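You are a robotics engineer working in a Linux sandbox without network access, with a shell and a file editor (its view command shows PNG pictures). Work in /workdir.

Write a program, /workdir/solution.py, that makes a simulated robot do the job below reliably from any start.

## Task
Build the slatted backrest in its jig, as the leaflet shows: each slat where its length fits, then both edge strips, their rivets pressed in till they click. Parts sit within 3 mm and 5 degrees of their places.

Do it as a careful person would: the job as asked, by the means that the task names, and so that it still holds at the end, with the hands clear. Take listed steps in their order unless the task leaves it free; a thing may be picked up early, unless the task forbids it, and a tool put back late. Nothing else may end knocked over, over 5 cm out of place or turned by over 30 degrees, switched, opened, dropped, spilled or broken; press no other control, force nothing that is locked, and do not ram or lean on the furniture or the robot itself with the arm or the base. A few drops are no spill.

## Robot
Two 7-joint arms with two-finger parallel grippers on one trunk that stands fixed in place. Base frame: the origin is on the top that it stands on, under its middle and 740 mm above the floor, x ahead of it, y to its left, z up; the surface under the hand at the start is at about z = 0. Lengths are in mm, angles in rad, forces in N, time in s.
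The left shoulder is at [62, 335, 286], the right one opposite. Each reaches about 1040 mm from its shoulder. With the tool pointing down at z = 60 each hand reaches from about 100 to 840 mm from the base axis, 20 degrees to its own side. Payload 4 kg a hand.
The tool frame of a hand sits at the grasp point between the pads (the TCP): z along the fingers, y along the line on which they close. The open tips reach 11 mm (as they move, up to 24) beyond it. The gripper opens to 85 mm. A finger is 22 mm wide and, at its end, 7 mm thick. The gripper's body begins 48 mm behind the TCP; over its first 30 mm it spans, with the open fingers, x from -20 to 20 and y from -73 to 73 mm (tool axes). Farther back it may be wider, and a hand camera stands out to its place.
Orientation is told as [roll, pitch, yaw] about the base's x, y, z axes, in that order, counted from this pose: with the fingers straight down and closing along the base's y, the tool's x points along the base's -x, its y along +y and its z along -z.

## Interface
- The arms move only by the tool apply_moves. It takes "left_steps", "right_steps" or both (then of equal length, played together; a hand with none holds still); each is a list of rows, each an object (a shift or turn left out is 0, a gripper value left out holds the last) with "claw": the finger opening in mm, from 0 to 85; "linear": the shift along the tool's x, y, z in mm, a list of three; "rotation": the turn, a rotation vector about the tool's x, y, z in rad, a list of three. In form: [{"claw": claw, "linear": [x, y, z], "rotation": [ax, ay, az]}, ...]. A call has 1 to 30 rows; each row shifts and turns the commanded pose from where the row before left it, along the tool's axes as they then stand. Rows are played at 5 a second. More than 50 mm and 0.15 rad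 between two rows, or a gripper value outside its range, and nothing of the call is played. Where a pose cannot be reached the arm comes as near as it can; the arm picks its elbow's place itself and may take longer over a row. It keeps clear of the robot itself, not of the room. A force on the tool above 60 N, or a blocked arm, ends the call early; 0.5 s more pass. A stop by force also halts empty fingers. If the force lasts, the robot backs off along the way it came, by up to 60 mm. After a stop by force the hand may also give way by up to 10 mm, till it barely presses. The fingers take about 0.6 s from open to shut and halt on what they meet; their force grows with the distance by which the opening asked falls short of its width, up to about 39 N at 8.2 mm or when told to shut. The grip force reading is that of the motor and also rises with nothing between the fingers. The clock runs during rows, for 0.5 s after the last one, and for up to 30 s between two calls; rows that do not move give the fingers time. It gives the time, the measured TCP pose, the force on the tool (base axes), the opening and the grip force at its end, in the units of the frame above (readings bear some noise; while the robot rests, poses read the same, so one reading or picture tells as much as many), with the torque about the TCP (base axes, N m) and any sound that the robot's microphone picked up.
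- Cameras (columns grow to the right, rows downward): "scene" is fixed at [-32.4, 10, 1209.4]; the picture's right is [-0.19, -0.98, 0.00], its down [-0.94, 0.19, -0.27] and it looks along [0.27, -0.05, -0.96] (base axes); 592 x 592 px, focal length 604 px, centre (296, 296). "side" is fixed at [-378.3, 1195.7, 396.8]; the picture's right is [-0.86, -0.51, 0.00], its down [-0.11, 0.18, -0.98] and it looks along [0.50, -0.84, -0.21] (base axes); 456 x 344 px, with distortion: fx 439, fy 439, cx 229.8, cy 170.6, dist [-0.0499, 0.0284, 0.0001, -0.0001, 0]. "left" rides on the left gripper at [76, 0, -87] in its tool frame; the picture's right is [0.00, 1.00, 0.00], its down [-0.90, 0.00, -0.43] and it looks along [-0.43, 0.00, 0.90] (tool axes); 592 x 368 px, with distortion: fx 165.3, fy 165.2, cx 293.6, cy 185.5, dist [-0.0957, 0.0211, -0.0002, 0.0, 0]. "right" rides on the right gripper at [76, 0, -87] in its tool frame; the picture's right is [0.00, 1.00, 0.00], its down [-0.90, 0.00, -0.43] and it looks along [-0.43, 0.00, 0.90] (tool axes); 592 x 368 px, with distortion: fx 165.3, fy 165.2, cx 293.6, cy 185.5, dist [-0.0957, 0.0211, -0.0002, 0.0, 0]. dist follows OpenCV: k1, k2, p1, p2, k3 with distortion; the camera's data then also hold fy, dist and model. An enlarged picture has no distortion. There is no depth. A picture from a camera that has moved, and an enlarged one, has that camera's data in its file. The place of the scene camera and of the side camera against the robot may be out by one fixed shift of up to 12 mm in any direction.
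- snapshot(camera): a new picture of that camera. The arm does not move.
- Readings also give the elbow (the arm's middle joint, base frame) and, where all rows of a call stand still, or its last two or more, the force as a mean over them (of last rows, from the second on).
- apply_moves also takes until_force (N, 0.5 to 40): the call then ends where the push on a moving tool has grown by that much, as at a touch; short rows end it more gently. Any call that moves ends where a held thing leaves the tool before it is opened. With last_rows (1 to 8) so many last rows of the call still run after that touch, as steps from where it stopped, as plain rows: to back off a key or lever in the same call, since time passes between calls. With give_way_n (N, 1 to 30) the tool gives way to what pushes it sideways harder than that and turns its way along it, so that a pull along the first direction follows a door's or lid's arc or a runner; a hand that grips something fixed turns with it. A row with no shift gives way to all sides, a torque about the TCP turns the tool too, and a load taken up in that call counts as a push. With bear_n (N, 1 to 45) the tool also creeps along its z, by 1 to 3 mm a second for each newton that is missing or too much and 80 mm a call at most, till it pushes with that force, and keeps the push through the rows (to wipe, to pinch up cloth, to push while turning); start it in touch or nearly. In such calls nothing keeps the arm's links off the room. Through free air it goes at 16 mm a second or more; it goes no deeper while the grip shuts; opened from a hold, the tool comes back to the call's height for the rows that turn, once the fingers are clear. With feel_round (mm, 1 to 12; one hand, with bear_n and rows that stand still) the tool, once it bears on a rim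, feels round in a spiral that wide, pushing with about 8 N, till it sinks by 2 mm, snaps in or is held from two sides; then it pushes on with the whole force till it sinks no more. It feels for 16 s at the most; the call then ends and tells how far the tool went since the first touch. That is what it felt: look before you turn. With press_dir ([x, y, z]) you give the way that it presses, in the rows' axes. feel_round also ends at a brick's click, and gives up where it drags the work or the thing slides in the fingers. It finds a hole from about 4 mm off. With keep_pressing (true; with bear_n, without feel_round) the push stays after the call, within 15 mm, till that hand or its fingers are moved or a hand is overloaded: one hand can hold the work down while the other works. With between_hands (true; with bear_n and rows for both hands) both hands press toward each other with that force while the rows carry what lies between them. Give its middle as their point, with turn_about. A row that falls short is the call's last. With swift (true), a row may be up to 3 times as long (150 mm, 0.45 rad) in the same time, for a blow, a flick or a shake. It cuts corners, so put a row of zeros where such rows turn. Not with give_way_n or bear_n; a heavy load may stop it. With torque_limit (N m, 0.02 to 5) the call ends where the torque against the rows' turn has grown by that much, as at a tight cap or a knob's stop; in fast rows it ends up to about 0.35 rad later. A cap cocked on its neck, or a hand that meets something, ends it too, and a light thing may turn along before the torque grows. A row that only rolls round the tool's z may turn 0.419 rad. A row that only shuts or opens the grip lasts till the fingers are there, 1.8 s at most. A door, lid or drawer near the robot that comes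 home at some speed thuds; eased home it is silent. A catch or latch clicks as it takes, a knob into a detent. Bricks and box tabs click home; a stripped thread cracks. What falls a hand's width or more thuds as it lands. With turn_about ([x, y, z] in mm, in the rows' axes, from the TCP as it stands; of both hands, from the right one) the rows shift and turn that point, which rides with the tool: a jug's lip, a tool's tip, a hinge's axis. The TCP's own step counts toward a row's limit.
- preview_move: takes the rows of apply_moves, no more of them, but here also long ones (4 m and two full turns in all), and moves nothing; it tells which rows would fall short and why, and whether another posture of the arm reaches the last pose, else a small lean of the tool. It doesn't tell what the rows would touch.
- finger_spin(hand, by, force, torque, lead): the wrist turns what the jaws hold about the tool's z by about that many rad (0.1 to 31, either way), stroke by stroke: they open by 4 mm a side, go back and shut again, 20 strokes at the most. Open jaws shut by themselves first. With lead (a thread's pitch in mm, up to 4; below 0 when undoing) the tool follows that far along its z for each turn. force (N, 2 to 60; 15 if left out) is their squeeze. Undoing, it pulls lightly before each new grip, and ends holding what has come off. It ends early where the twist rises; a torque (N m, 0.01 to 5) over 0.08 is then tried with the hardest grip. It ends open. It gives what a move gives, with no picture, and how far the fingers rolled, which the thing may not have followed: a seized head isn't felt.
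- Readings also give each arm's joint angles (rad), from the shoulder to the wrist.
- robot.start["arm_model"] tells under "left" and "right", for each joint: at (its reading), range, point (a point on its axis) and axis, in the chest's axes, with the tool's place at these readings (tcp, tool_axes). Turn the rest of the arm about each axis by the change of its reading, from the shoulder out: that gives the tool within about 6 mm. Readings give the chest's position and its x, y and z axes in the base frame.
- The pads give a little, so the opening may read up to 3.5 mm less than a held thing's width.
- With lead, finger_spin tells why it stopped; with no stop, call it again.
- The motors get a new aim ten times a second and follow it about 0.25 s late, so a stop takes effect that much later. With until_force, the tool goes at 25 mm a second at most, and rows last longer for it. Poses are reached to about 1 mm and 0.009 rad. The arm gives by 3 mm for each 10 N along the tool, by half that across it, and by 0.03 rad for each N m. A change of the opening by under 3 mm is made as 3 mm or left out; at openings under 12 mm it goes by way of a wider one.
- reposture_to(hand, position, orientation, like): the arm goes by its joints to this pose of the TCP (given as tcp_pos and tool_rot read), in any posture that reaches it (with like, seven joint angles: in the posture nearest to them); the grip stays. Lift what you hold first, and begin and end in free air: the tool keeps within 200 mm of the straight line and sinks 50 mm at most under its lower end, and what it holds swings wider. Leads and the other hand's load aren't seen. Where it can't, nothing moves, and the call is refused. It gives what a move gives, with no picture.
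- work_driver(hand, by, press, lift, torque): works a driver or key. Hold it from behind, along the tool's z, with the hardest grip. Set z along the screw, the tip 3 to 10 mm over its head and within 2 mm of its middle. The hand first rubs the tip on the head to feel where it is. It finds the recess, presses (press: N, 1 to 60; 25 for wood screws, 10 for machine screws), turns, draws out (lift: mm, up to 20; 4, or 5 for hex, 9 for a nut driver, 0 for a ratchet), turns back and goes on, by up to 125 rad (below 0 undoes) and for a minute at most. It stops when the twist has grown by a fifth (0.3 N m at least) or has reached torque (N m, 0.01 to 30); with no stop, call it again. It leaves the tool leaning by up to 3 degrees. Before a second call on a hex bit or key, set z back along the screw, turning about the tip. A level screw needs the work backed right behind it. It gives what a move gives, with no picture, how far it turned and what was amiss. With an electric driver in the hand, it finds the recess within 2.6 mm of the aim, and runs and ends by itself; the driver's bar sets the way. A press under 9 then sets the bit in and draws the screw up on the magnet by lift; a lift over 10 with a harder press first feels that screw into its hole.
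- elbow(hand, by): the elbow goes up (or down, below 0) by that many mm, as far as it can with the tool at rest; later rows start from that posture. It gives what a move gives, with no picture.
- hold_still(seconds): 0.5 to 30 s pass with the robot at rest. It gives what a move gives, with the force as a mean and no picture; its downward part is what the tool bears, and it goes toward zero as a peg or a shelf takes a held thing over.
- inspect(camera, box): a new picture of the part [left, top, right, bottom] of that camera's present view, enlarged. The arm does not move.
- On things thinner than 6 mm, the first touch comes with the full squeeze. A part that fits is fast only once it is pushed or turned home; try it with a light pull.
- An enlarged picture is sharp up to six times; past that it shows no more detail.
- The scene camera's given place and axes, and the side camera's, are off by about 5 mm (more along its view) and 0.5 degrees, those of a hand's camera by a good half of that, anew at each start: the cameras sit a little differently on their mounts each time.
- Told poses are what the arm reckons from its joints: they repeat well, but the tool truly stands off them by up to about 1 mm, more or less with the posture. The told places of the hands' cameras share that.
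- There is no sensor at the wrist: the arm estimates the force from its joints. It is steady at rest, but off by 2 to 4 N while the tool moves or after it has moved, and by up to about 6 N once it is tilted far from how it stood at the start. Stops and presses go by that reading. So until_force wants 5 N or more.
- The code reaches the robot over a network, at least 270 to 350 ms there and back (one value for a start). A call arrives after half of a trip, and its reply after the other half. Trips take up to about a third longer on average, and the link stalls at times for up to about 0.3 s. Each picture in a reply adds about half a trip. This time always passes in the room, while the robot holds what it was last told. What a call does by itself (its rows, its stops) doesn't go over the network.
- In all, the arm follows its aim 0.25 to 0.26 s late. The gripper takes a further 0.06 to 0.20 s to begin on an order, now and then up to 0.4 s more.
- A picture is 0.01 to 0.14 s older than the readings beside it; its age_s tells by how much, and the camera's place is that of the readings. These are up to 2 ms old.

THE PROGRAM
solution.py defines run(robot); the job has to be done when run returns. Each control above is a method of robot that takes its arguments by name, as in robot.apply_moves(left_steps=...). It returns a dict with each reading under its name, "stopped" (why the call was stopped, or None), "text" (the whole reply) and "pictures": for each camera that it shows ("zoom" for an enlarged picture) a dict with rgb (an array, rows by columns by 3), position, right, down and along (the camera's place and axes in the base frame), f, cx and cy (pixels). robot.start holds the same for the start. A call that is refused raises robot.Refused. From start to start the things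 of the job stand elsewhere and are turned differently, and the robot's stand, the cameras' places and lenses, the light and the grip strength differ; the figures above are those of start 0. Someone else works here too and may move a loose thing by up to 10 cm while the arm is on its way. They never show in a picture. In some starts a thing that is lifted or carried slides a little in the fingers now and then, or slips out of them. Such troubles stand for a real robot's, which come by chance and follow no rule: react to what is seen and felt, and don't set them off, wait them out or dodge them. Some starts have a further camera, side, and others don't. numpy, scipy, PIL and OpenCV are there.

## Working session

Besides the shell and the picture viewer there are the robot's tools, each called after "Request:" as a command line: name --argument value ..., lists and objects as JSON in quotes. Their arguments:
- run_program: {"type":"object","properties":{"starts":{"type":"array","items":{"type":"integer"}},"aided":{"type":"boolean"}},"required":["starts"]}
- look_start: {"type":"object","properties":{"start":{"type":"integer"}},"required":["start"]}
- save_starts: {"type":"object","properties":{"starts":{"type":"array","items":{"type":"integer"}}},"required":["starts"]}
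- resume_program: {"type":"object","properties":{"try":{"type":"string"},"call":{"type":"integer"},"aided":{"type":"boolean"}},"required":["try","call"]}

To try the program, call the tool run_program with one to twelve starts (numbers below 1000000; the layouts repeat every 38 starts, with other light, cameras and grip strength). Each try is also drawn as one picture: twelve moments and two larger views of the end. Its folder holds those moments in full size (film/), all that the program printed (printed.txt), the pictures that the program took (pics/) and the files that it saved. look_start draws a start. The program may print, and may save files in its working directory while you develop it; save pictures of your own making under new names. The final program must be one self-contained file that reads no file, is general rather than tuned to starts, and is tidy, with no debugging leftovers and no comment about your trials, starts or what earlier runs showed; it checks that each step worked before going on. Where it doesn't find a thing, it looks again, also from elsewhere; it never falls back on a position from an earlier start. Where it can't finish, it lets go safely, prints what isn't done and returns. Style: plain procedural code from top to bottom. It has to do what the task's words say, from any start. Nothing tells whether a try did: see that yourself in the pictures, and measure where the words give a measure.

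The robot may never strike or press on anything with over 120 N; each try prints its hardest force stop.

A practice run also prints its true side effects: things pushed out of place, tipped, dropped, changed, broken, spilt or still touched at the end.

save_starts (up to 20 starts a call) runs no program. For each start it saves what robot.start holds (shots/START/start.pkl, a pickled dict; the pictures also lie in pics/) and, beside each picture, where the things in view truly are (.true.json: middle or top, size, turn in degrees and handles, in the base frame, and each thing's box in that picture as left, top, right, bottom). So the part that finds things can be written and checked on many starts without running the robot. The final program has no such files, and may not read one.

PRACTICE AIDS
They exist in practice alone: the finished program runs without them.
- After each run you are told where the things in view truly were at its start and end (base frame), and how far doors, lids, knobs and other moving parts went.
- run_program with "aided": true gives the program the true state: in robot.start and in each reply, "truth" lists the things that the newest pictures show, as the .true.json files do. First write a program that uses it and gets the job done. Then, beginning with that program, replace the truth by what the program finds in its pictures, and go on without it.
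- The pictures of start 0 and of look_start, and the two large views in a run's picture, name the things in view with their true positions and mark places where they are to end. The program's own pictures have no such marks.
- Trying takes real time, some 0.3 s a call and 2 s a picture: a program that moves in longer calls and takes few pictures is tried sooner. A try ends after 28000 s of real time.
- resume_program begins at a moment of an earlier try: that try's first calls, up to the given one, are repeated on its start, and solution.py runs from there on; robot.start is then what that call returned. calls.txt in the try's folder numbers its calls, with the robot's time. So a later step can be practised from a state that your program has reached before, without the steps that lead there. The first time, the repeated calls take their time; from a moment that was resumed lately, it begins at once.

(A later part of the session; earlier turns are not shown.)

```bash
cd /workdir; cat src/z_run.py; cat dev/hooks.py dev/build.py dev/off.py dev/l.sh dev/g.py dev/resume.py dev/x6.py dev/ed.py
```

```text
# ---------------------------------------------------------------------------------------- the job

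def begin(robot):
    """Raise both hands, map the table, find the frame, calibrate the cameras and list the parts."""
    vars(job).update(robot=robot, arm={hand: SimpleNamespace(load=None) for hand in HANDS}, camera={}, table_tone={},
                     mount={hand: np.eye(4) for hand in HANDS}, calibrated=[], frame=None, jig={}, loose=[], placed=[],
                     attempt=None, setbacks=[], missed_at=None, blanks=[], spots=[], parking=False, clicks=0,
                     stands=list(SHOULDER.values()), table=np.zeros((MAP_SIZE[1] // 4, MAP_SIZE[0] // 4), np.uint8))
    note(robot.start)
    pictures = []
    for hand in HANDS:
        arm = job.arm[hand]
        arm.aim = arm.tool
        job.camera[hand] = inv(arm.tool) @ told_pose(robot.start["pictures"][hand])
        job.stands.append(arm.tool[:3, 3])
        rise(hand, max(0, 340 - arm.tool[2, 3]), 30)
        pictures.append(photograph(hand))
    map_room(pictures)
    job.frame = find_frame(pictures)
    pictures = []
    for x in (330, 440):
        pictures += scan_table(x, 427)
        job.frame = find_frame(pictures)
        if job.frame is not None:
            break
    else:
        raise Setback("the frame is nowhere to be seen")
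    find_parts(pictures)
    map_room([])
    for hand in HANDS[::-1] * 2:
        if hand not in job.calibrated and norm((job.frame[:3, 3] - SHOULDER[hand])[:2]) < 720:
            with contextlib.suppress(Setback):
                calibrate(hand)
    if not job.calibrated:
        raise Setback("no camera could be calibrated")
    job.loose = []
    find_parts(pictures)
    map_room([])


def fill_seat(seat):
    """Fetch a part for a seat. Put it in, or first lay it down where it can be gripped better."""
    seat.pose = job.frame @ seat.local
    thing = min(search(seat.shape), key=lambda thing: (thing.shape is not seat.shape,
                                                       norm(middle_of(thing) - seat.pose[:3, 3]) - 300 * thing.share))
    on_frame = norm((middle_of(thing) - job.frame[:3, 3])[:2]) < 150
    if not is_sure(thing) or (thing.shape is not RIVET and (thing.pose[2, 2] < 0.99 or on_frame)):
        thing = examine(thing)
    if thing.shape is not seat.shape:
        raise Setback("it is another slat")
    if is_seated(seat, inv(job.frame) @ thing.pose):
        forget(thing)
        job.placed.append(seat)
        return
    maps = obstacles(thing)
    grip = best_grip(thing, seating_grips(thing), maps, seat)
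    if grip is None or grip.total > 6:
        grip = best_grip(thing, shifting_grips(thing), maps)
        if grip is None:
            thing.ends = 0.0
            job.blanks.append(middle_of(thing))
            raise Setback("no hand gets a grip on the part")
        take(thing, grip)
        set_down(grip.hand)
        return
    take(thing, grip)
    hand, load = grip.hand, job.arm[grip.hand].load
    job.attempt = seating = best_seating(hand, load, seat, maps)
    travel(hand, hover_over(hand, seating.tool, moving_cloud(hand, load.shape.width, load), maps.travel))
    if seat.shape is RIVET:
        insert_rivet(hand, seat)
    else:
        lay_bar(hand, seat, seating.goal)
    seat.pose = job.frame @ seat.local
    job.placed.append(seat)


def review(seats):
    """Look over bars that were put in their seats; those that are seen there no longer count as missing."""
    pictures = look_twice(apply(job.frame, ring(60, 4)), 300, apply(job.frame, frame_outline(-10, 0)))
    frame = sight_frame(pictures, job.placed)
    for seat in seats:
        fit = locate(pictures, seat.shape, frame @ seat.local, (2, 2, 2, 0.02, 0.01, 0.01), 3)
        aside, above = misfit(seat.shape, inv(frame) @ fit.pose, seat.local)
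        if fit.share < 0.5 or aside > 2.5 or above > 4:
            job.placed = [other for other in job.placed if other is not seat]
            job.missed_at = seat.pose[:3, 3]


def recover():
    """After a setback: remember the pose that failed, lay down what is held and lift the hands."""
    for hand in HANDS * 3:
        if job.attempt is not None:
            job.setbacks.append(job.attempt)
            job.attempt = None
        with contextlib.suppress(Setback):
            lift_clear(hand)
            if job.arm[hand].load is not None:
                set_down(hand)


def work_through(seats, is_done, step):
    """Repeat a step on the first seat that is not done, with a limited number of tries for each."""
    for seat in seats:
        trouble = "the part could not be gripped well"
        for _ in range(18):
            if is_done(seat):
                break
            job.attempt = None
            try:
                step(seat)
            except Setback as setback:
                trouble = setback
                recover()
        if not is_done(seat):
            raise Setback(f"{seat.name}: {trouble}")


def is_filled(seat):
    return any(thing is seat for thing in job.placed)


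def lay_all(seats):
    """Put bars in their seats, and go on only once they are all seen to lie there."""
    for _ in range(3):
        work_through(seats, is_filled, fill_seat)
        with contextlib.suppress(Setback):
            review(seats)
        if all(map(is_filled, seats)):
            job.loose = [thing for thing in job.loose if thing.shape.colour != seats[0].shape.colour]
            return
    raise Setback("the parts do not stay in their seats")


def stand_clear(hand):
    """Lay down on the spot what the hand may still hold, and raise it well above the work."""
    arm = job.arm[hand]
    with contextlib.suppress(Setback):
        if arm.load is not None:
            lower(hand, arm.tool[2, 3])
            release(hand, 8)
    lift_clear(hand)
    if arm.tool[2, 3] < 200:
        rise(hand, 80)


def run(robot):
    slats = strips = rivets = []
    try:
        begin(robot)
        slats, strips, rivets = list_seats()
        lay_all(slats)
        lay_all(strips)
        work_through(rivets, is_filled, fill_seat)
        job.loose = []
        work_through(rivets, lambda seat: seat.clicked, press_rivet)
        print("The backrest is built.")
    except (Setback, robot.Refused) as setback:
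        undone = [seat.name for seat in slats + strips if not is_filled(seat)] + [seat.name for seat in rivets if not seat.clicked]
        print(f"The backrest is not finished ({setback}). Not done: {', '.join(undone) or 'all of it'}.")
    for hand in HANDS:
        stand_clear(hand)
# ---- development hooks (not part of the final program)
import pickle as _pk, time as _time
np.set_printoptions(precision=2, suppress=True, linewidth=190)
_log = open('log.txt', 'a'); _n = [0]
def log(*a):
    print(*a, file=_log, flush=True)
def desc(T): return np.r_[T[:3, 3], np.degrees(Rotation.from_matrix(T[:3, :3]).as_euler('ZYX'))]
_develop = develop
def develop(hand, shot, tool, opening):
    p = _develop(hand, shot, tool, opening); p.n = _n[0]; _n[0] += 1
    ok, jpg = cv2.imencode('.png', shot['rgb'][..., ::-1])
    _pk.dump(dict({k: v for k, v in shot.items() if k != 'rgb'}, png=jpg, hand=hand, tool=tool, opening=opening, mount=job.mount[hand],
                  tone=job.table_tone[hand], cal=hand in job.calibrated), open(f'p{p.n:03d}.pkl', 'wb'))
    return p
_note = note
def note(reply):
    _note(reply); job.now = reply.get('time_s', getattr(job, 'now', 0))
    extra = [l for l in reply.get('text', '').split('\n') if l and not l.startswith(('stops so far', 'left_', 'right_', 'chest', 'time', 'right joints', 'left joints', 'zoom'))]
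    if extra and 'zoom' not in reply.get('pictures', {}): log('   reply', job.now, extra)
    return reply
def _wrap(name, after=None):
    f = globals()[name]
    def g(*a, **k):
        t = _time.process_time()
        try: r = f(*a, **k)
        except Setback as e:
            log('!!', name, 'Setback:', e, 'pic', _n[0], 't', job.now); raise
        if after: after(r, _time.process_time() - t, *a, **k)
        return r
    globals()[name] = g
def _name(sh): return 'rivet' if sh is RIVET else 'strip' if sh is STRIP else 'frame' if sh is FRAME else f'slat{[s is sh for s in SLATS].index(True)}'
def _parts(r, t, *a, **k):
    for x in job.loose: log('  part', _name(x.shape), desc(x.pose), round(getattr(x, 'share', -1), 2), round(getattr(x, 'ends', -1), 2))
    _save()
def _save():
    cv2.imwrite('room.png', np.clip(np.maximum(height_map(0), 0)[::2, ::2] ** 0.5 * 12, 0, 255).astype(np.uint8))
    _pk.dump(dict(table=job.table, stands=job.stands, frame=job.frame, mount=job.mount, tone=job.table_tone, camera=job.camera, calibrated=job.calibrated,
                  loose=[(_name(x.shape), x.pose) for x in job.loose], placed=[(_name(x.shape), x.pose) for x in job.placed],
                  lens={h: {k: v for k, v in job.robot.start['pictures'][h].items()} for h in HANDS}), open(f'state{_n[0]:03d}.pkl', 'wb'))
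_wrap('find_parts', _parts)
_wrap('find_frame', lambda r, t, *a: log('frame', None if r is None else desc(r), round(t, 1)))
_wrap('calibrate', lambda r, t, h: log('calibrated', h, desc(job.mount[h]), 'frame', desc(job.frame)))
_wrap('look', lambda r, t, *a, **k: log(' look', r.hand, 'pic', r.n, desc(r.tool), job.arm[r.hand].joints, 'cpu', round(t, 1), 't', job.now))
_wrap('plan', lambda r, t, h, *a: (r is None or len(r) > 1 or t > 1) and log('  plan', h, r and [desc(x[0]).round() for x in r], round(t, 1)))
_wrap('travel')
def _fmt(o): return None if o is None else f"{o.hand} cost {o.cost:.1f}/{o.total:.1f} {desc(o.tool)} open {getattr(o,'opening',0):.0f}"
_locate = locate
def locate(pictures, shape, guess, spread, reach, hidden_by=()):
    r = _locate(pictures, shape, guess, spread, reach, hidden_by)
    _fits.append(([p.n for p in pictures], _name(shape), guess, r.pose, r.share, r.ends))
    if getattr(job, 'verbose', 0) and shape is not FRAME: log('    fit', _name(shape), 'pics', [p.n for p in pictures], desc(r.pose), 'moved', desc(inv(guess) @ r.pose), f'{r.share:.2f}/{r.ends:.2f}')
    return r
_fits = []
def _verbose(name, level):
    f = globals()[name]
    def g(*a, **k):
        old, job.verbose = getattr(job, 'verbose', 0), level
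        try: return f(*a, **k)
        finally: job.verbose = old
    globals()[name] = g
for _f in ('review', 'look_again', 'sight_bar', 'sight_rivet', 'insert_rivet'): _verbose(_f, 1)
_wrap('examine', lambda r, t, x: log('examined', _name(r.shape), desc(r.pose), f'{r.share:.2f}/{r.ends:.2f}', 'cpu', round(t, 1)))
_wrap('take', lambda r, t, x, g: log('took', _name(x.shape), _fmt(g), 'width', job.arm[g.hand].opening, job.arm[g.hand].squeeze, 't', job.now))
_wrap('set_down', lambda r, t, h: log('set down', _fmt(job.attempt), desc(job.loose[-1].pose), 'cpu', round(t, 1), 't', job.now))
_wrap('misfit', lambda r, t, sh, a, b: log('   misfit', np.array(r), desc(inv(b) @ a)))
_wrap('touch', lambda r, t, h, d: log('   touch', r, job.arm[h].tool[:3, 3], job.arm[h].force))
_wrap('press_rivet', lambda r, t, s: log('pressed', s.name, _fmt(job.attempt), 't', job.now))
_wrap('review', lambda r, t, s: log('reviewed', [x.name for x in s if not is_filled(x)]))
_wrap('sight_frame', lambda r, t, *a: log('   frame', desc(r), round(t, 1)))
_press = press_rivet
def press_rivet(seat):
    log('== press', seat.name, 'pic', _n[0], 'call', _calls[0], 't', job.now); _snap()
    try: _press(seat)
    except Setback as e:
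        log('!!!!', seat.name, e); _events.append(f'press {seat.name}: {e}')
        if sum(e.startswith('press') for e in _events) > 5: raise _Abort()
        raise
_fill = fill_seat
def fill_seat(seat):
    if sum(e.startswith(seat.name) for e in _events) >= 7 or _calls[0] > 1300: raise _Abort()
    log('==', seat.name, 'pic', _n[0], 'call', _calls[0], 't', job.now); _snap()
    try: _fill(seat)
    except Setback as e:
        log('!!!!', seat.name, e, 'pic', _n[0], 't', job.now); _events.append(f'{seat.name}: {e}'); raise
_events = []; _calls = [0]
class _Abort(Exception): pass
def _snap():
    _save(); _pk.dump(_fits, open('fits.pkl', 'wb'))
    d = {k: v for k, v in vars(job).items() if k not in ('robot', 'room', 'room_for_links', 'attempt', 'loose', 'placed', 'setbacks')}
    d.update(loose=[dict(vars(x), shape=_name(x.shape)) for x in job.loose], placed=[x.name for x in job.placed],
             setbacks=[SimpleNamespace(hand=x.hand, tool=x.tool) for x in job.setbacks], lens=job.robot.start['pictures'], n=_n[0])
    _pk.dump(d, open(f'job{_calls[0]:04d}.pkl', 'wb'))
class _Count:
    def __init__(s, r): s.__dict__['r'] = r
    def __getattr__(s, k):
        v = getattr(s.r, k)
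        if k in ('start', 'Refused'): return v
        def g(*a, **kw):
            _calls[0] += 1
            try: return v(*a, **kw)
            except s.r.Refused as e: log('   refused', k, str(e)[:200]); raise
        return g
_run = run
def run(robot):
    t = _time.time()
    try: _run(_Count(robot))
    except _Abort: print('ABORTED')
    finally:
        _snap(); print('events', '; '.join(e.replace('the part ', '').replace(' out of the fingers', '')[:40] for e in _events), 'clicks', job.clicks, round(_time.time() - t), 's real', round(_time.process_time()), 'cpu')
import sys,glob
parts=sorted(glob.glob('/workdir/src/?_*.py'))
text='\n\n'.join(open(f).read() for f in parts)
for f in sys.argv[1:]: text+='\n\n'+open(f'/workdir/dev/{f}.py').read()
compile(text,'solution.py','exec'); open('/workdir/solution.py','w').write(text); print(len(text.split('\n')),'lines')
import pickle,sys,glob
for f in sorted(glob.glob('/workdir/src/?_*.py')): exec(compile(open(f).read(),f,'exec'))
np.set_printoptions(precision=2,suppress=True,linewidth=170)
job.mount={h:np.eye(4) for h in HANDS}; job.table_tone={}; job.calibrated=set()
def rundir(run): return (glob.glob(f'/workdir/runs/{run}')+glob.glob(f'/workdir/runs/{run}*'))[0]
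def pic(run,n):
    p=pickle.load(open(f'{rundir(run)}/p{n:03d}.pkl','rb')); p['rgb']=cv2.imdecode(p['png'],1)[...,::-1]; h=p['hand']
    job.mount[h]=p['mount']; job.table_tone[h]=p['tone']
    (job.calibrated.add if p['cal'] else job.calibrated.discard)(h)
    r=develop(h,p,p['tool'],p['opening']); r.n=n; return r
def overlay(pic,items=(),hand=False):
    im=(255*(pic.rgb/255.)**0.7).astype(np.uint8).copy()
    if hand: cv2.drawContours(im,cv2.findContours(pic.open.copy(),cv2.RETR_LIST,cv2.CHAIN_APPROX_NONE)[0],-1,(255,255,0),1)
    for sh,T in items:
        _,uv,n,lip=visible_edges(pic,sh,view_of(pic)@T,pic.open)
        for (u,v),l in zip(uv,lip): cv2.circle(im,(int(u*16),int(v*16)),10,(255,0,255) if l else (255,0,0),-1,cv2.LINE_AA,4)
    cv2.putText(im,str(getattr(pic,'n','')),(4,18),0,0.6,(255,255,0),2)
    return im
def classes(pic):
    c=pic.colours; return np.clip(sum(c[k][...,None]*np.array(v) for k,v in dict(table=(0,140,0),wood=(200,130,30),strip=(0,200,255),slat=(255,255,255),dark=(120,0,120)).items()),0,255).astype(np.uint8)
def show(L,n=3,name='a',k=1.0):
    H=max(x.shape[0] for x in L); W=max(x.shape[1] for x in L)
    L=[np.pad(x,((0,H-x.shape[0]),(0,W-x.shape[1]),(0,0))) for x in L]; n=min(n,len(L)); L=L+[L[0]*0]*(-len(L)%n)
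    im=np.vstack([np.hstack(L[i:i+n]) for i in range(0,len(L),n)])
    if k!=1: im=cv2.resize(im,None,fx=k,fy=k,interpolation=cv2.INTER_AREA)
    cv2.imwrite(f'/workdir/view/{name}.png',im[...,::-1])
def desc(T): return np.r_[T[:3,3],np.degrees(Rotation.from_matrix(T[:3,:3]).as_euler('ZYX'))]
import re,json
def shape_named(n): return RIVET if n=='rivet' else STRIP if n=='strip' else SLATS[int(n[4])]
def name_of(sh): return 'rivet' if sh is RIVET else 'strip' if sh is STRIP else f'slat{[s is sh for s in SLATS].index(True)}'
def state(run,n=None):
    fs=sorted(glob.glob(rundir(run)+'/state*.pkl')); fs=[f for f in fs if n is None or int(f[-7:-4])<=n]
    d=pickle.load(open(fs[-1],'rb'))
    vars(job).update(table=d['table'],stands=d['stands'],frame=d['frame'],mount=d['mount'],table_tone=d['tone'],camera=d['camera'],calibrated=set(d['calibrated']),
        loose=[SimpleNamespace(shape=shape_named(a),pose=b) for a,b in d['loose']],placed=[SimpleNamespace(shape=shape_named(a),pose=b) for a,b in d['placed']],setbacks=[],missed_at=None,parking=False)
    map_room([]); return d
def pics(run,ns,keep=True):
    m,c=dict(job.mount),set(job.calibrated); P=[pic(run,n) for n in ns]
    if keep: job.mount,job.calibrated=m,c
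    return P
def survey_ns(run):
    t=open(rundir(run)+'/log.txt').read(); t=t[:t.index('  part')]; return [int(x) for x in re.findall(r'pic (\d+)',t)]
def truth(s):
    T={}
    for f in sorted(glob.glob(f'/workdir/shots/{s%38}/pics/*.true.json')):
        for t in json.load(open(f))['things']:
            if 'centre' in t: T[(t['name'],tuple(np.round(t['centre'])))]=t
    return list(T.values())
def load(run,call=None):
    fs=sorted(glob.glob(rundir(run)+'/job*.pkl')); fs=[f for f in fs if call is None or int(f[-8:-4])<=call]
    d=pickle.load(open(fs[-1],'rb')); vars(job).update(d); job.calibrated=set(d['calibrated']); job.attempt=None
    job.loose=[SimpleNamespace(**dict(x,shape=shape_named(x['shape']))) for x in d['loose']]
    seats=sum(list_seats(),[]); job.placed=[s for s in seats if s.name in d['placed']]; map_room([]); job.seats=seats
    return d
def jigs(run):
    job.jig={}
    for h,v in re.findall(r'calibrated (\w+) .*frame \[(.*)\]',open(rundir(run)+'/log.txt').read()):
        v=np.array(v.split(),float); job.jig[h]=pose(v[:3],*np.radians(v[3:]))
def load_pic(run,n):
    fs=[f for f in sorted(glob.glob(rundir(run)+'/job*.pkl'))]; best=None
    for f in fs:
        if pickle.load(open(f,'rb'))['n']<=n: best=f
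    d=load(run,int(best[-8:-4])); jigs(run); return d
#!/bin/bash
# l.sh RUN FROM_PATTERN N : compact log
awk -v p="$2" '$0 ~ p {f=1} f' /workdir/runs/$1/log.txt | grep -v "${4:-^ look\|changed by as much\|^   frame}" | sed 's/moved \[[^]]*\]//; s/array//g; s/  */ /g' | cut -c1-170 | head -${3:-40}
exec(open('/workdir/dev/off.py').read())
# python dev/g.py RUN:pics ... : best logged fit of each shape on the pictures
L=[]
for arg in sys.argv[1:]:
    run,rest=arg.split(':'); F=pickle.load(open(rundir(run)+'/fits.pkl','rb'))
    for a in rest.split(','):
        for n in range(int(a.split('-')[0]),int(a.split('-')[-1])+1):
            best={}
            for ps,name,g,T,sh,e in F:
                k=name[:4]
                if n in ps and (k not in best or sh+0.3*e>=best[k][0]): best[k]=(sh+0.3*e,name,T,sh,e)
            print(run,n,[(b[1],desc(b[2]).round(1).tolist(),round(b[3],2),round(b[4],2)) for b in best.values() if b[1]!='frame'])
            L.append(overlay(pic(run,n),[(FRAME if b[1]=='frame' else shape_named(b[1]),b[2]) for b in best.values()]))
show(L,2 if len(L)<=4 else 3,k=1 if len(L)<=6 else 0.85)
# python dev/resume.py RUN CALL : writes dev/_state.py (job state for resume_program)
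import pickle,sys,glob,zlib,base64,re,numpy as np
from scipy.spatial.transform import Rotation
run,call=sys.argv[1],int(sys.argv[2])
d=pickle.load(open(f'/workdir/runs/{run}/job{call:04d}.pkl','rb'))
d['lens']={h:dict(d['lens'][h],rgb=np.zeros(np.shape(d['lens'][h]['rgb']),np.uint8)) for h in ('left','right')}
if 'jig' not in d:
    d['jig']={}
    for h,v in re.findall(r'calibrated (\w+) .*frame \[(.*)\]',open(f'/workdir/runs/{run}/log.txt').read()):
        v=np.array(v.split(),float); T=np.eye(4); T[:3,:3]=Rotation.from_euler('ZYX',np.radians(v[3:])).as_matrix(); T[:3,3]=v[:3]; d['jig'][h]=T
d.setdefault('spots',[]); d['call']=call
blob=base64.b85encode(zlib.compress(pickle.dumps(d,4))).decode()
open('/workdir/dev/_state.py','w').write(f'''
import zlib as _z, base64 as _b
_S = _pk.loads(_z.decompress(_b.b85decode({blob!r})))
def _shape(n): return RIVET if n == 'rivet' else STRIP if n == 'strip' else SLATS[int(n[4])]
_list_seats = list_seats
def list_seats(): return _seats
def begin(robot):
    global _seats
    robot.start['pictures'] = _S['lens']; _n[0] = _S['n']; _calls[0] = _S['call']
    vars(job).update({{k: v for k, v in _S.items() if k not in ('lens', 'n', 'call')}}, robot=robot, attempt=None)
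    job.loose = [SimpleNamespace(**dict(x, shape=_shape(x['shape']))) for x in _S['loose']]
    _seats = _list_seats(); job.placed = [s for s in sum(_seats, []) if s.name in _S['placed']]
    for s in _seats[2]: s.clicked = s.name in _S.get('clicked', ())
    map_room([]); note(robot.hold_still(seconds=0.5))
''')
print(len(blob), 'bytes; placed', d['placed'])
def tip_over(thing):
    ahead = -unit(thing.pose[:3, 2] * [1, 1, 0])
    options = []
    for end, turn in itertools.product((-1, 1), (0, np.pi)):
        corner = apply(thing.pose, [end * (thing.shape.length / 2 - 7.5), 0, SLAT_THICK]) * [1, 1, 0] + (SLAT_WIDTH + 2) * UP
        tool = tool_pose(corner, heading_of(ahead) + turn) @ pose((0, 0, -tip_reach(0)))
        options += [SimpleNamespace(cost=0, hand=hand, tool=tool) for hand in job.calibrated]
    maps = obstacles(thing)
    push = cheapest(options, lambda option, allowed: pose_cost(option.hand, option.tool, 0, None, maps))
    hand, arm = push.hand, job.arm[push.hand]
    lift_clear(hand); set_fingers(hand, 0)
    travel(hand, hover_over(hand, push.tool, moving_cloud(hand, 0, None), maps.travel))
    lower(hand, arm.tool[2, 3] - push.tool[2, 3] - 3)
    print('touch', touch(hand, 10), arm.tool[:3, 3], arm.aim[:3, 3], arm.force)
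    start = arm.aim
    radius, first = np.hypot(SLAT_WIDTH, SLAT_THICK), -np.arctan2(SLAT_THICK, SLAT_WIDTH)
    for angle in first + np.linspace(0, np.pi / 2, 7)[1:]:
        r = slide(hand, moved(start, radius * ((np.sin(angle) - np.sin(first)) * ahead + (np.cos(angle) - np.cos(first)) * UP)), 1.5)
        print(round(np.degrees(angle - first)), arm.tool[:3, 3], arm.force, r['stopped']); photograph(hand, apply(arm.tool, ring(40, 4) + 24 * UP))
    lift_clear(hand)
def run(robot):
    begin(robot)
    thing = examine(search(SLATS[2])[0]); print(desc(thing.pose))
    tip_over(thing)
    forget(thing); job.missed_at = middle_of(thing); print(desc(search(SLATS[2])[0].pose))
import glob
def sub(old, new):
    hits=[f for f in sorted(glob.glob('/workdir/src/?_*.py')) if old in open(f).read()]
    assert len(hits)==1 and open(hits[0]).read().count(old)==1, (hits, old)
    t=open(hits[0]).read(); open(hits[0],'w').write(t.replace(old,new))
def redef(name, text):
    import re
    for f in sorted(glob.glob('/workdir/src/?_*.py')):
        t=open(f).read(); m=re.search(r'^def '+name+r'\(.*?(?=\n\n\n\S|\Z)',t,re.S|re.M)
        if m:
            new=t[:m.start()]+text.strip('\n')+t[m.end():]
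            new=re.sub(r'\n{4,}','\n\n\n',new).rstrip('\n')+'\n'; open(f,'w').write(new); return
    raise KeyError(name)
```

```bash
cd /workdir; ls runs | tail -20; for s in 41 43 45 46 47 49; do echo "--- $s"; grep '!!!!' runs/033*start$s/log.txt | cut -c1-110; done
```

```text
027_start9
028_start9
029_start9
030_start9
031_start0
032_start14
033_start40
033_start41
033_start42
033_start43
033_start44
033_start45
033_start46
033_start47
033_start48
033_start49
033_start50
033_start54
034_start54
035_start0
--- 41
!!!! strip 1 the part slipped out of the fingers pic 102 t 475.7
!!!! strip 2 the part slipped out of the fingers pic 120 t 541.6
!!!! strip 2 the part does not lie in its seat pic 146 t 624.0
!!!! rivet 1 the part slipped out of the fingers pic 165 t 844.4
!!!! rivet 1 the part does not lie where it was seen pic 169 t 860.5
!!!! rivet 1 the rivet does not go into its hole pic 186 t 1048.7
!!!! rivet 4 no camera gets a view there pic 219 t 1411.5
--- 43
!!!! strip 2 the part does not go into its seat pic 150 t 607.1
!!!! rivet 1 the rivet does not stand in its hole pic 174 t 799.3
!!!! rivet 2 the rivet does not stand in its hole pic 186 t 922.3
!!!! rivet 3 the rivet does not stand in its hole pic 195 t 992.3
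!!!! rivet 4 no hand gets a grip on the part pic 199 t 1011.3
!!!! rivet 2 the rivet did not click
--- 45
!!!! strip 2 the part does not lie in its seat pic 116 t 557.9
!!!! rivet 1 the rivet does not stand in its hole pic 148 t 950.0
!!!! rivet 1 the part slipped out of the fingers pic 154 t 1038.5
!!!! rivet 3 the part slipped out of the fingers pic 188 t 1438.2
!!!! rivet 4 the rivet does not stand in its hole pic 213 t 1705.4
--- 46
!!!! slat 3 the fingers found nothing pic 38 t 232.8
!!!! slat 5 the part does not go into its seat pic 99 t 447.4
!!!! slat 5 the part does not go into its seat pic 145 t 612.0
!!!! strip 2 the part does not lie in its seat pic 199 t 839.8
!!!! rivet 1 the rivet does not stand in its hole pic 243 t 1344.4
!!!! rivet 2 no free route pic 248 t 1391.1
!!!! rivet 2 the rivet does not stand in its hole pic 255 t 1480.4
!!!! rivet 3 the rivet does not stand in its hole pic 264 t 1553.7
!!!! rivet 4 the rivet does not stand in its hole pic 285 t 1750.7
--- 47
!!!! slat 4 the part does not lie in its seat pic 56 t 299.2
!!!! strip 1 the part does not lie in its seat pic 104 t 495.3
!!!! strip 2 the part does not go into its seat pic 138 t 598.4
!!!! strip 2 the part does not lie in its seat pic 164 t 703.8
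!!!! rivet 1 the part does not lie where it was seen pic 174 t 785.1
!!!! rivet 1 the rivet does not stand in its hole pic 204 t 1165.6
!!!! rivet 2 the rivet does not stand in its hole pic 216 t 1291.7
!!!! rivet 4 the rivet does not stand in its hole pic 232 t 1452.4
--- 49
!!!! slat 5 the part does not lie where it was seen pic 58 t 310.3
!!!! strip 2 the part does not go into its seat pic 140 t 647.2
!!!! rivet 1 the rivet does not stand in its hole pic 171 t 902.4
```

```bash
cd /workdir; dev/l.sh 033_start45 '== strip 2' 48; echo; dev/l.sh 033_start49 '== strip 2' 70
```

```text
== strip 2 pic 102 call 286 t 469.5
 misfit [340.99 -23.51] [ -70.16 322.76 -23.51 -174.83 0. 0. ]
 fit strip pics [102, 103] [345.95 442.03 -0.22 175.51 -0. 0.17] 0.99/1.00
took strip left cost 6.4/6.4 [440.69 433.17 24.76 -4.44 0. 180. ] open 35 width 23.5 45.8 t 483.7
set down left cost 2.5/2.5 [410. 260. 24.22 0. 0. 180. ] open 0 [ 315.17 259.55 0.14 -179.91 0. 0. ] cpu 1.7 t 496.1
== strip 2 pic 104 call 299 t 496.1
examined strip [314.61 260.61 0.3 179.82 0. 0. ] 1.00/1.00 cpu 0.7
 misfit [170.28 -23.51] [ -71.49 140.08 -23.51 -170.56 0. 0. ]
 fit strip pics [106, 107] [314.47 260.15 0.11 179.86 0.19 -0.5 ] 1.00/1.00
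took strip right cost 0.2/0.2 [302.61 260.64 26.76 179.82 0. 180. ] open 37 width 23.5 45.0 t 525.0
 plan right [([374., 109., 90., -10., 0., 180.]), ([374., 109., 65., -10., 0., 180.])] 0.1
 fit strip pics [108, 109] [362.54 111.14 37.09 -9.72 0.14 0.11] 1.00/1.00
 misfit [ 0.71 13.54] [ 0.23 0.7 13.23 -0.03 0.14 0.11]
 fit strip pics [110, 111] [362.31 110.08 30.13 -9.64 0.09 0.11] 1.00/1.00
 misfit [0.33 6.5 ] [ 0.26 -0.26 6.29 0.01 0.1 0.1 ]
 touch True [372.5 107.9 52. ] [-0.7 0.2 1. ]
 fit strip pics [112, 113] [360.8 111. 25.42 -9.67 0.02 0.12] 1.00/1.00
 misfit [0.84 1.66] [-0.92 0.43 1.63 -0.01 0.01 0.11]
 fit strip pics [114, 115] [360.84 111.06 25.2 -9.63 -0.74 0.32] 0.97/0.93
 misfit [1.02 2.66] [-1.1 0.45 1.06 0. -0.75 0.27]
!!!! strip 2 the part does not lie in its seat pic 116 t 557.9
== strip 2 pic 116 call 338 t 557.9
examined strip [361.18 110.9 23.7 -9.64 -0.07 3.29] 0.92/0.95 cpu 0.6
 misfit [0.73 0.04] [-0.82 0.48 -0.12 0.01 -0.07 3.29]
 fit strip pics [118, 119] [ 362.12 -139.18 23.28 9.62 0.01 0.95] 0.98/0.99
 misfit [ 0.33 -0.36] [ 0.04 0.2 -0.41 -0.06 0.02 0.93]
 fit strip pics [118, 119] [361.11 110.07 23.95 -9.73 -0.18 -0.24] 0.84/1.00
 misfit [0.97 0.54] [-0.83 -0.7 0.16 -0.08 -0.18 -0.26]
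reviewed []
== rivet 1 pic 120 call 346 t 572.7
 plan left [([ 226., -49., 190., -158., 0., -180.]), ([ 226., -49., 110., -158., 0., -180.])] 0.1
examined rivet [154.18 -77.56 7.88 -21.93 -2.55 0.07] 0.99/1.00 cpu 1.2
 fit rivet pics [122] [154.93 -77.05 8.44 -21.96 -3.02 0.08] 1.00/1.00
took rivet left cost 1.0/1.0 [153.68 -77.36 26.68 -21.93 0. 180. ] open 26 width 14.8 45.9 t 615.5
 plan left [([364., 40., 90., -7., 0., 180.]), ([515., 225., 65., 30., 6., 180.])] 0.1
set down left cost 3.5/4.2 [515. 225. 25.97 30. 5.73 180. ] open 0 [513.74 224.14 7.84 29.71 3.18 0.07] cpu 6.9 t 635.0
== rivet 1 pic 123 call 369 t 635.0
examined rivet [513.54 223.28 7.87 30.33 -2.5 0.08] 0.96/1.00 cpu 0.9
 fit rivet pics [125] [513.99 223.74 8.61 30.2 -3.28 0.08] 1.00/1.00
took rivet left cost 1.0/1.0 [513.07 223. 26.68 30.33 0. 180. ] open 26 width 14.8 45.7 t 652.0
set down left cost 3.6/4.2 [585. 295. 25.97 30. 5.73 180. ] open 0 [583.55 294.4 7.94 30.22 3.12 0.25] cpu 8.1 t 669.6
== rivet 1 pic 126 call 386 t 669.6
examined rivet [582.73 293.24 7.76 29.57 0.22 -0.07] 0.99/1.00 cpu 0.9
 fit rivet pics [128] [582.93 293.76 8.57 30.05 -2.96 -0.08] 1.00/1.00
took rivet left cost 1.0/1.0 [582.25 292.97 26.59 29.57 0. 180. ] open 26 width 14.8 45.6 t 688.5
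set down left cost 4.2/4.2 [515. 435. 26.27 60. 8.59 180. ] open 0 [513.8 432.77 7.5 60.08 8.82 0.16] cpu 7.9 t 705.8
== rivet 1 pic 129 call 405 t 705.8
 plan left [([424., 121., 130., -30., 0., 180.]), ([ 162., -84., 110., -113., 0., 180.])] 0.1

== strip 2 pic 102 call 289 t 494.1
 misfit [347.23 -23.58] [-151.17 299.06 -23.58 12.63 0. 0. ]
 plan left [([265., 498., 340., 34., 0., 180.]), ([180., 426., 214., 3., 32., 180.]), ([180., 426., 89., 3., 32., 180.]), ([180., 426., 64., 3., 32., 180.])] 0.8
 fit strip pics [102, 103] [259.49 428.49 -1.02 3.19 -0.15 0.25] 1.00/1.00
took strip left cost 7.8/7.8 [180.12 425.76 25.63 3.08 31.51 180. ] open 35 width 23.7 35.9 t 515.1
 plan left [([340., 260., 75., 0., 32., 180.]), ([340., 260., 65., 0., 32., 180.])] 0.1
set down left cost 3.1/3.1 [340. 260. 26.41 0. 31.51 180. ] open 0 [422.21 260.03 1.17 0.09 0. 0. ] cpu 1.7 t 528.1
== strip 2 pic 104 call 307 t 528.1
 plan left [([459., 463., 340., 18., 0., 180.]), ([247., 517., 340., 45., 0., 180.])] 0.1
examined strip [424.9 261.26 0.3 0.27 0. 0. ] 1.00/1.00 cpu 0.7
 misfit [171.93 -23.58] [ 37.18 159.44 -23.58 9.82 0. 0. ]
 plan left [([313., 409., 340., 17., 0., 180.]), ([437., 261., 62., 0., 0., 180.])] 0.3
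 fit strip pics [106, 107] [424.45 260.69 0.41 -0.17 0.25 0.3 ] 1.00/1.00
took strip left cost 0.2/0.2 [436.9 261.32 26.76 0.27 0. 180. ] open 37 width 23.7 35.7 t 564.2
 fit strip pics [108, 109] [363.08 110.44 47.31 -9.68 0.13 -0.29] 0.99/1.00
 misfit [ 1.72 23.01] [ 1.67 -0.1 22.79 0.25 0.1 -0.33]
 fit strip pics [110, 111] [361.5 110.37 30.96 -10.12 0.27 -0. ] 1.00/1.00
 misfit [0.55 7.5 ] [-0.41 -0.35 6.89 -0.13 0.28 -0.08]
 touch True [373.5 108.1 52. ] [ 0.2 -0.1 2.5]
 fit strip pics [112, 113] [362.44 110.77 25.24 -10.04 -0.64 0.18] 0.91/0.96
 misfit [0.48 2.57] [ 0.42 0.23 1.23 -0.05 -0.62 0.11]
 fit strip pics [114, 115] [362.87 110.78 30.85 -10.15 -0.18 0.18] 1.00/1.00
 misfit [0.93 7.15] [ 0.83 0.28 6.81 -0.16 -0.16 0.1 ]
 touch True [372.9 107.6 52. ] [-0.9 1.7 2.3]
 fit strip pics [116, 117] [361.73 110.79 26.5 -10.27 0.14 0.18] 0.84/1.00
 misfit [0.53 2.85] [-0.18 -0.01 2.54 -0.24 0.15 0.13]
 fit strip pics [118, 119] [362.01 110.48 31.16 -10.11 0.04 0.18] 1.00/1.00
 misfit [0.9 7.23] [-0.8 -0.39 7.11 -0.13 0.06 0.1 ]
 touch True [373.4 108.1 51.9] [0.2 0.8 1.7]
 fit strip pics [120, 121] [362.03 110.8 25.34 -10.08 -0.85 0.18] 0.97/0.96
 misfit [0.33 3.14] [ 0.16 0.18 1.34 -0.09 -0.84 0.12]
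 fit strip pics [122, 123] [362.59 111.03 31.59 -10.19 -0.23 0.18] 1.00/1.00
 misfit [1.02 7.94] [ 0.51 -0.53 7.5 -0.2 -0.21 0.1 ]
 touch True [372.7 109.1 54.1] [0.7 2.8 0.6]
 fit strip pics [124, 125] [362.45 111.58 26.12 -10.26 -0.25 0.18] 0.99/0.96
 misfit [1.42 2.65] [ 0.26 0.95 2.14 -0.25 -0.24 0.13]
 fit strip pics [126, 127] [362.13 111.88 31.32 -10.21 -0.03 0.18] 1.00/1.00
 misfit [1.52 7.32] [ 0.84 1.23 7.28 -0.21 -0.02 0.11]
 fit strip pics [128, 129] [361.06 111.35 31.82 -10.42 -0.05 0.18] 1.00/1.00
 misfit [1.34 7.82] [-0.17 0.48 7.73 -0.39 -0.04 0.13]
 fit strip pics [130, 131] [361.28 109.93 31.37 -9.72 -0.04 0.18] 1.00/1.00
 misfit [1.82 7.54] [ 0.27 -0.97 7.46 0.39 -0.04 0.16]
 touch True [371.9 108.2 51.8] [-1.2 1. 1.8]
 fit strip pics [132, 133] [360.66 111.27 26.57 -10.19 -0. 0.24] 0.91/1.00
 misfit [1.35 2.63] [-1.33 0.15 2.61 -0.18 0.01 0.2 ]
 fit strip pics [134, 135] [361.22 111.01 32.02 -10.22 0.07 0.24] 1.00/1.00
 misfit [1.5 8.19] [-0.87 0.95 8.01 -0.2 0.08 0.18]
 fit strip pics [136, 137] [362.07 109.64 31.85 -10.19 -0.01 0.24] 1.00/1.00
 misfit [0.63 7.9 ] [-0.11 -0.44 7.89 -0.1 -0.01 0.22]
 touch True [373. 107.4 52. ] [-1.2 -1.3 1.6]
 fit strip pics [138, 139] [362.18 110.55 26.82 -10.36 0.25 0.24] 0.79/0.96
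 misfit [0.82 3.46] [ 0.01 -0.31 2.93 -0.24 0.25 0.23]
!!!! strip 2 the part does not go into its seat pic 140 t 647.2
set down left cost 2.5/2.5 [410. 260. 25.65 0. 0. 180. ] open 0 [399.57 261.14 0.83 -0.15 0.3 0.13] cpu 1.5 t 659.5
== strip 2 pic 140 call 410 t 659.5
 part strip [398.61 260.85 0.3 179.97 0. 0. ] 1.0 1.0
 part rivet [ 161.81 -115.45 6.95 30.16 0. 0. ] 0.5 0.0
 part rivet [ 491.33 -246.82 6.95 126.06 0. 0. ] 0.5 0.0
 part rivet [ 172.43 -320.56 6.95 52.44 0. 0. ] 0.5 0.0
 part rivet [ 159.85 -431.31 6.95 44.16 0. 0. ] 0.5 0.0
 misfit [171.85 -23.58] [ 9.47 154.05 -23.58 -169.91 0. 0. ]
 fit strip pics [142, 143] [ 398.7 260.86 0.07 -179.63 0.26 0.04] 1.00/1.00
took strip right cost 0.2/0.5 [386.61 260.86 26.76 179.97 0. 180. ] open 37 width 23.7 35.4 t 687.8
 plan right [([374., 109., 90., -10., 0., 180.]), ([374., 109., 65., -10., 0., 180.])] 0.1
 fit strip pics [144, 145] [363.23 110.87 38.2 -9.89 0.4 0.11] 1.00/1.00
 misfit [ 1.52 14.87] [ 1. 0.9 13.99 -0.38 0.41 0.04]
 fit strip pics [146, 147] [362.89 110. 29.89 -9.43 -0.79 -0.12] 0.90/0.76
 misfit [0.75 7.42] [ 0.48 -0.33 5.72 0.16 -0.79 -0.18]
 touch True [373.2 107.5 52. ] [-1.2 0.1 2.4]
 fit strip pics [148, 149] [361.09 110.47 27.41 -9.53 0.58 0.06] 0.97/1.00
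```

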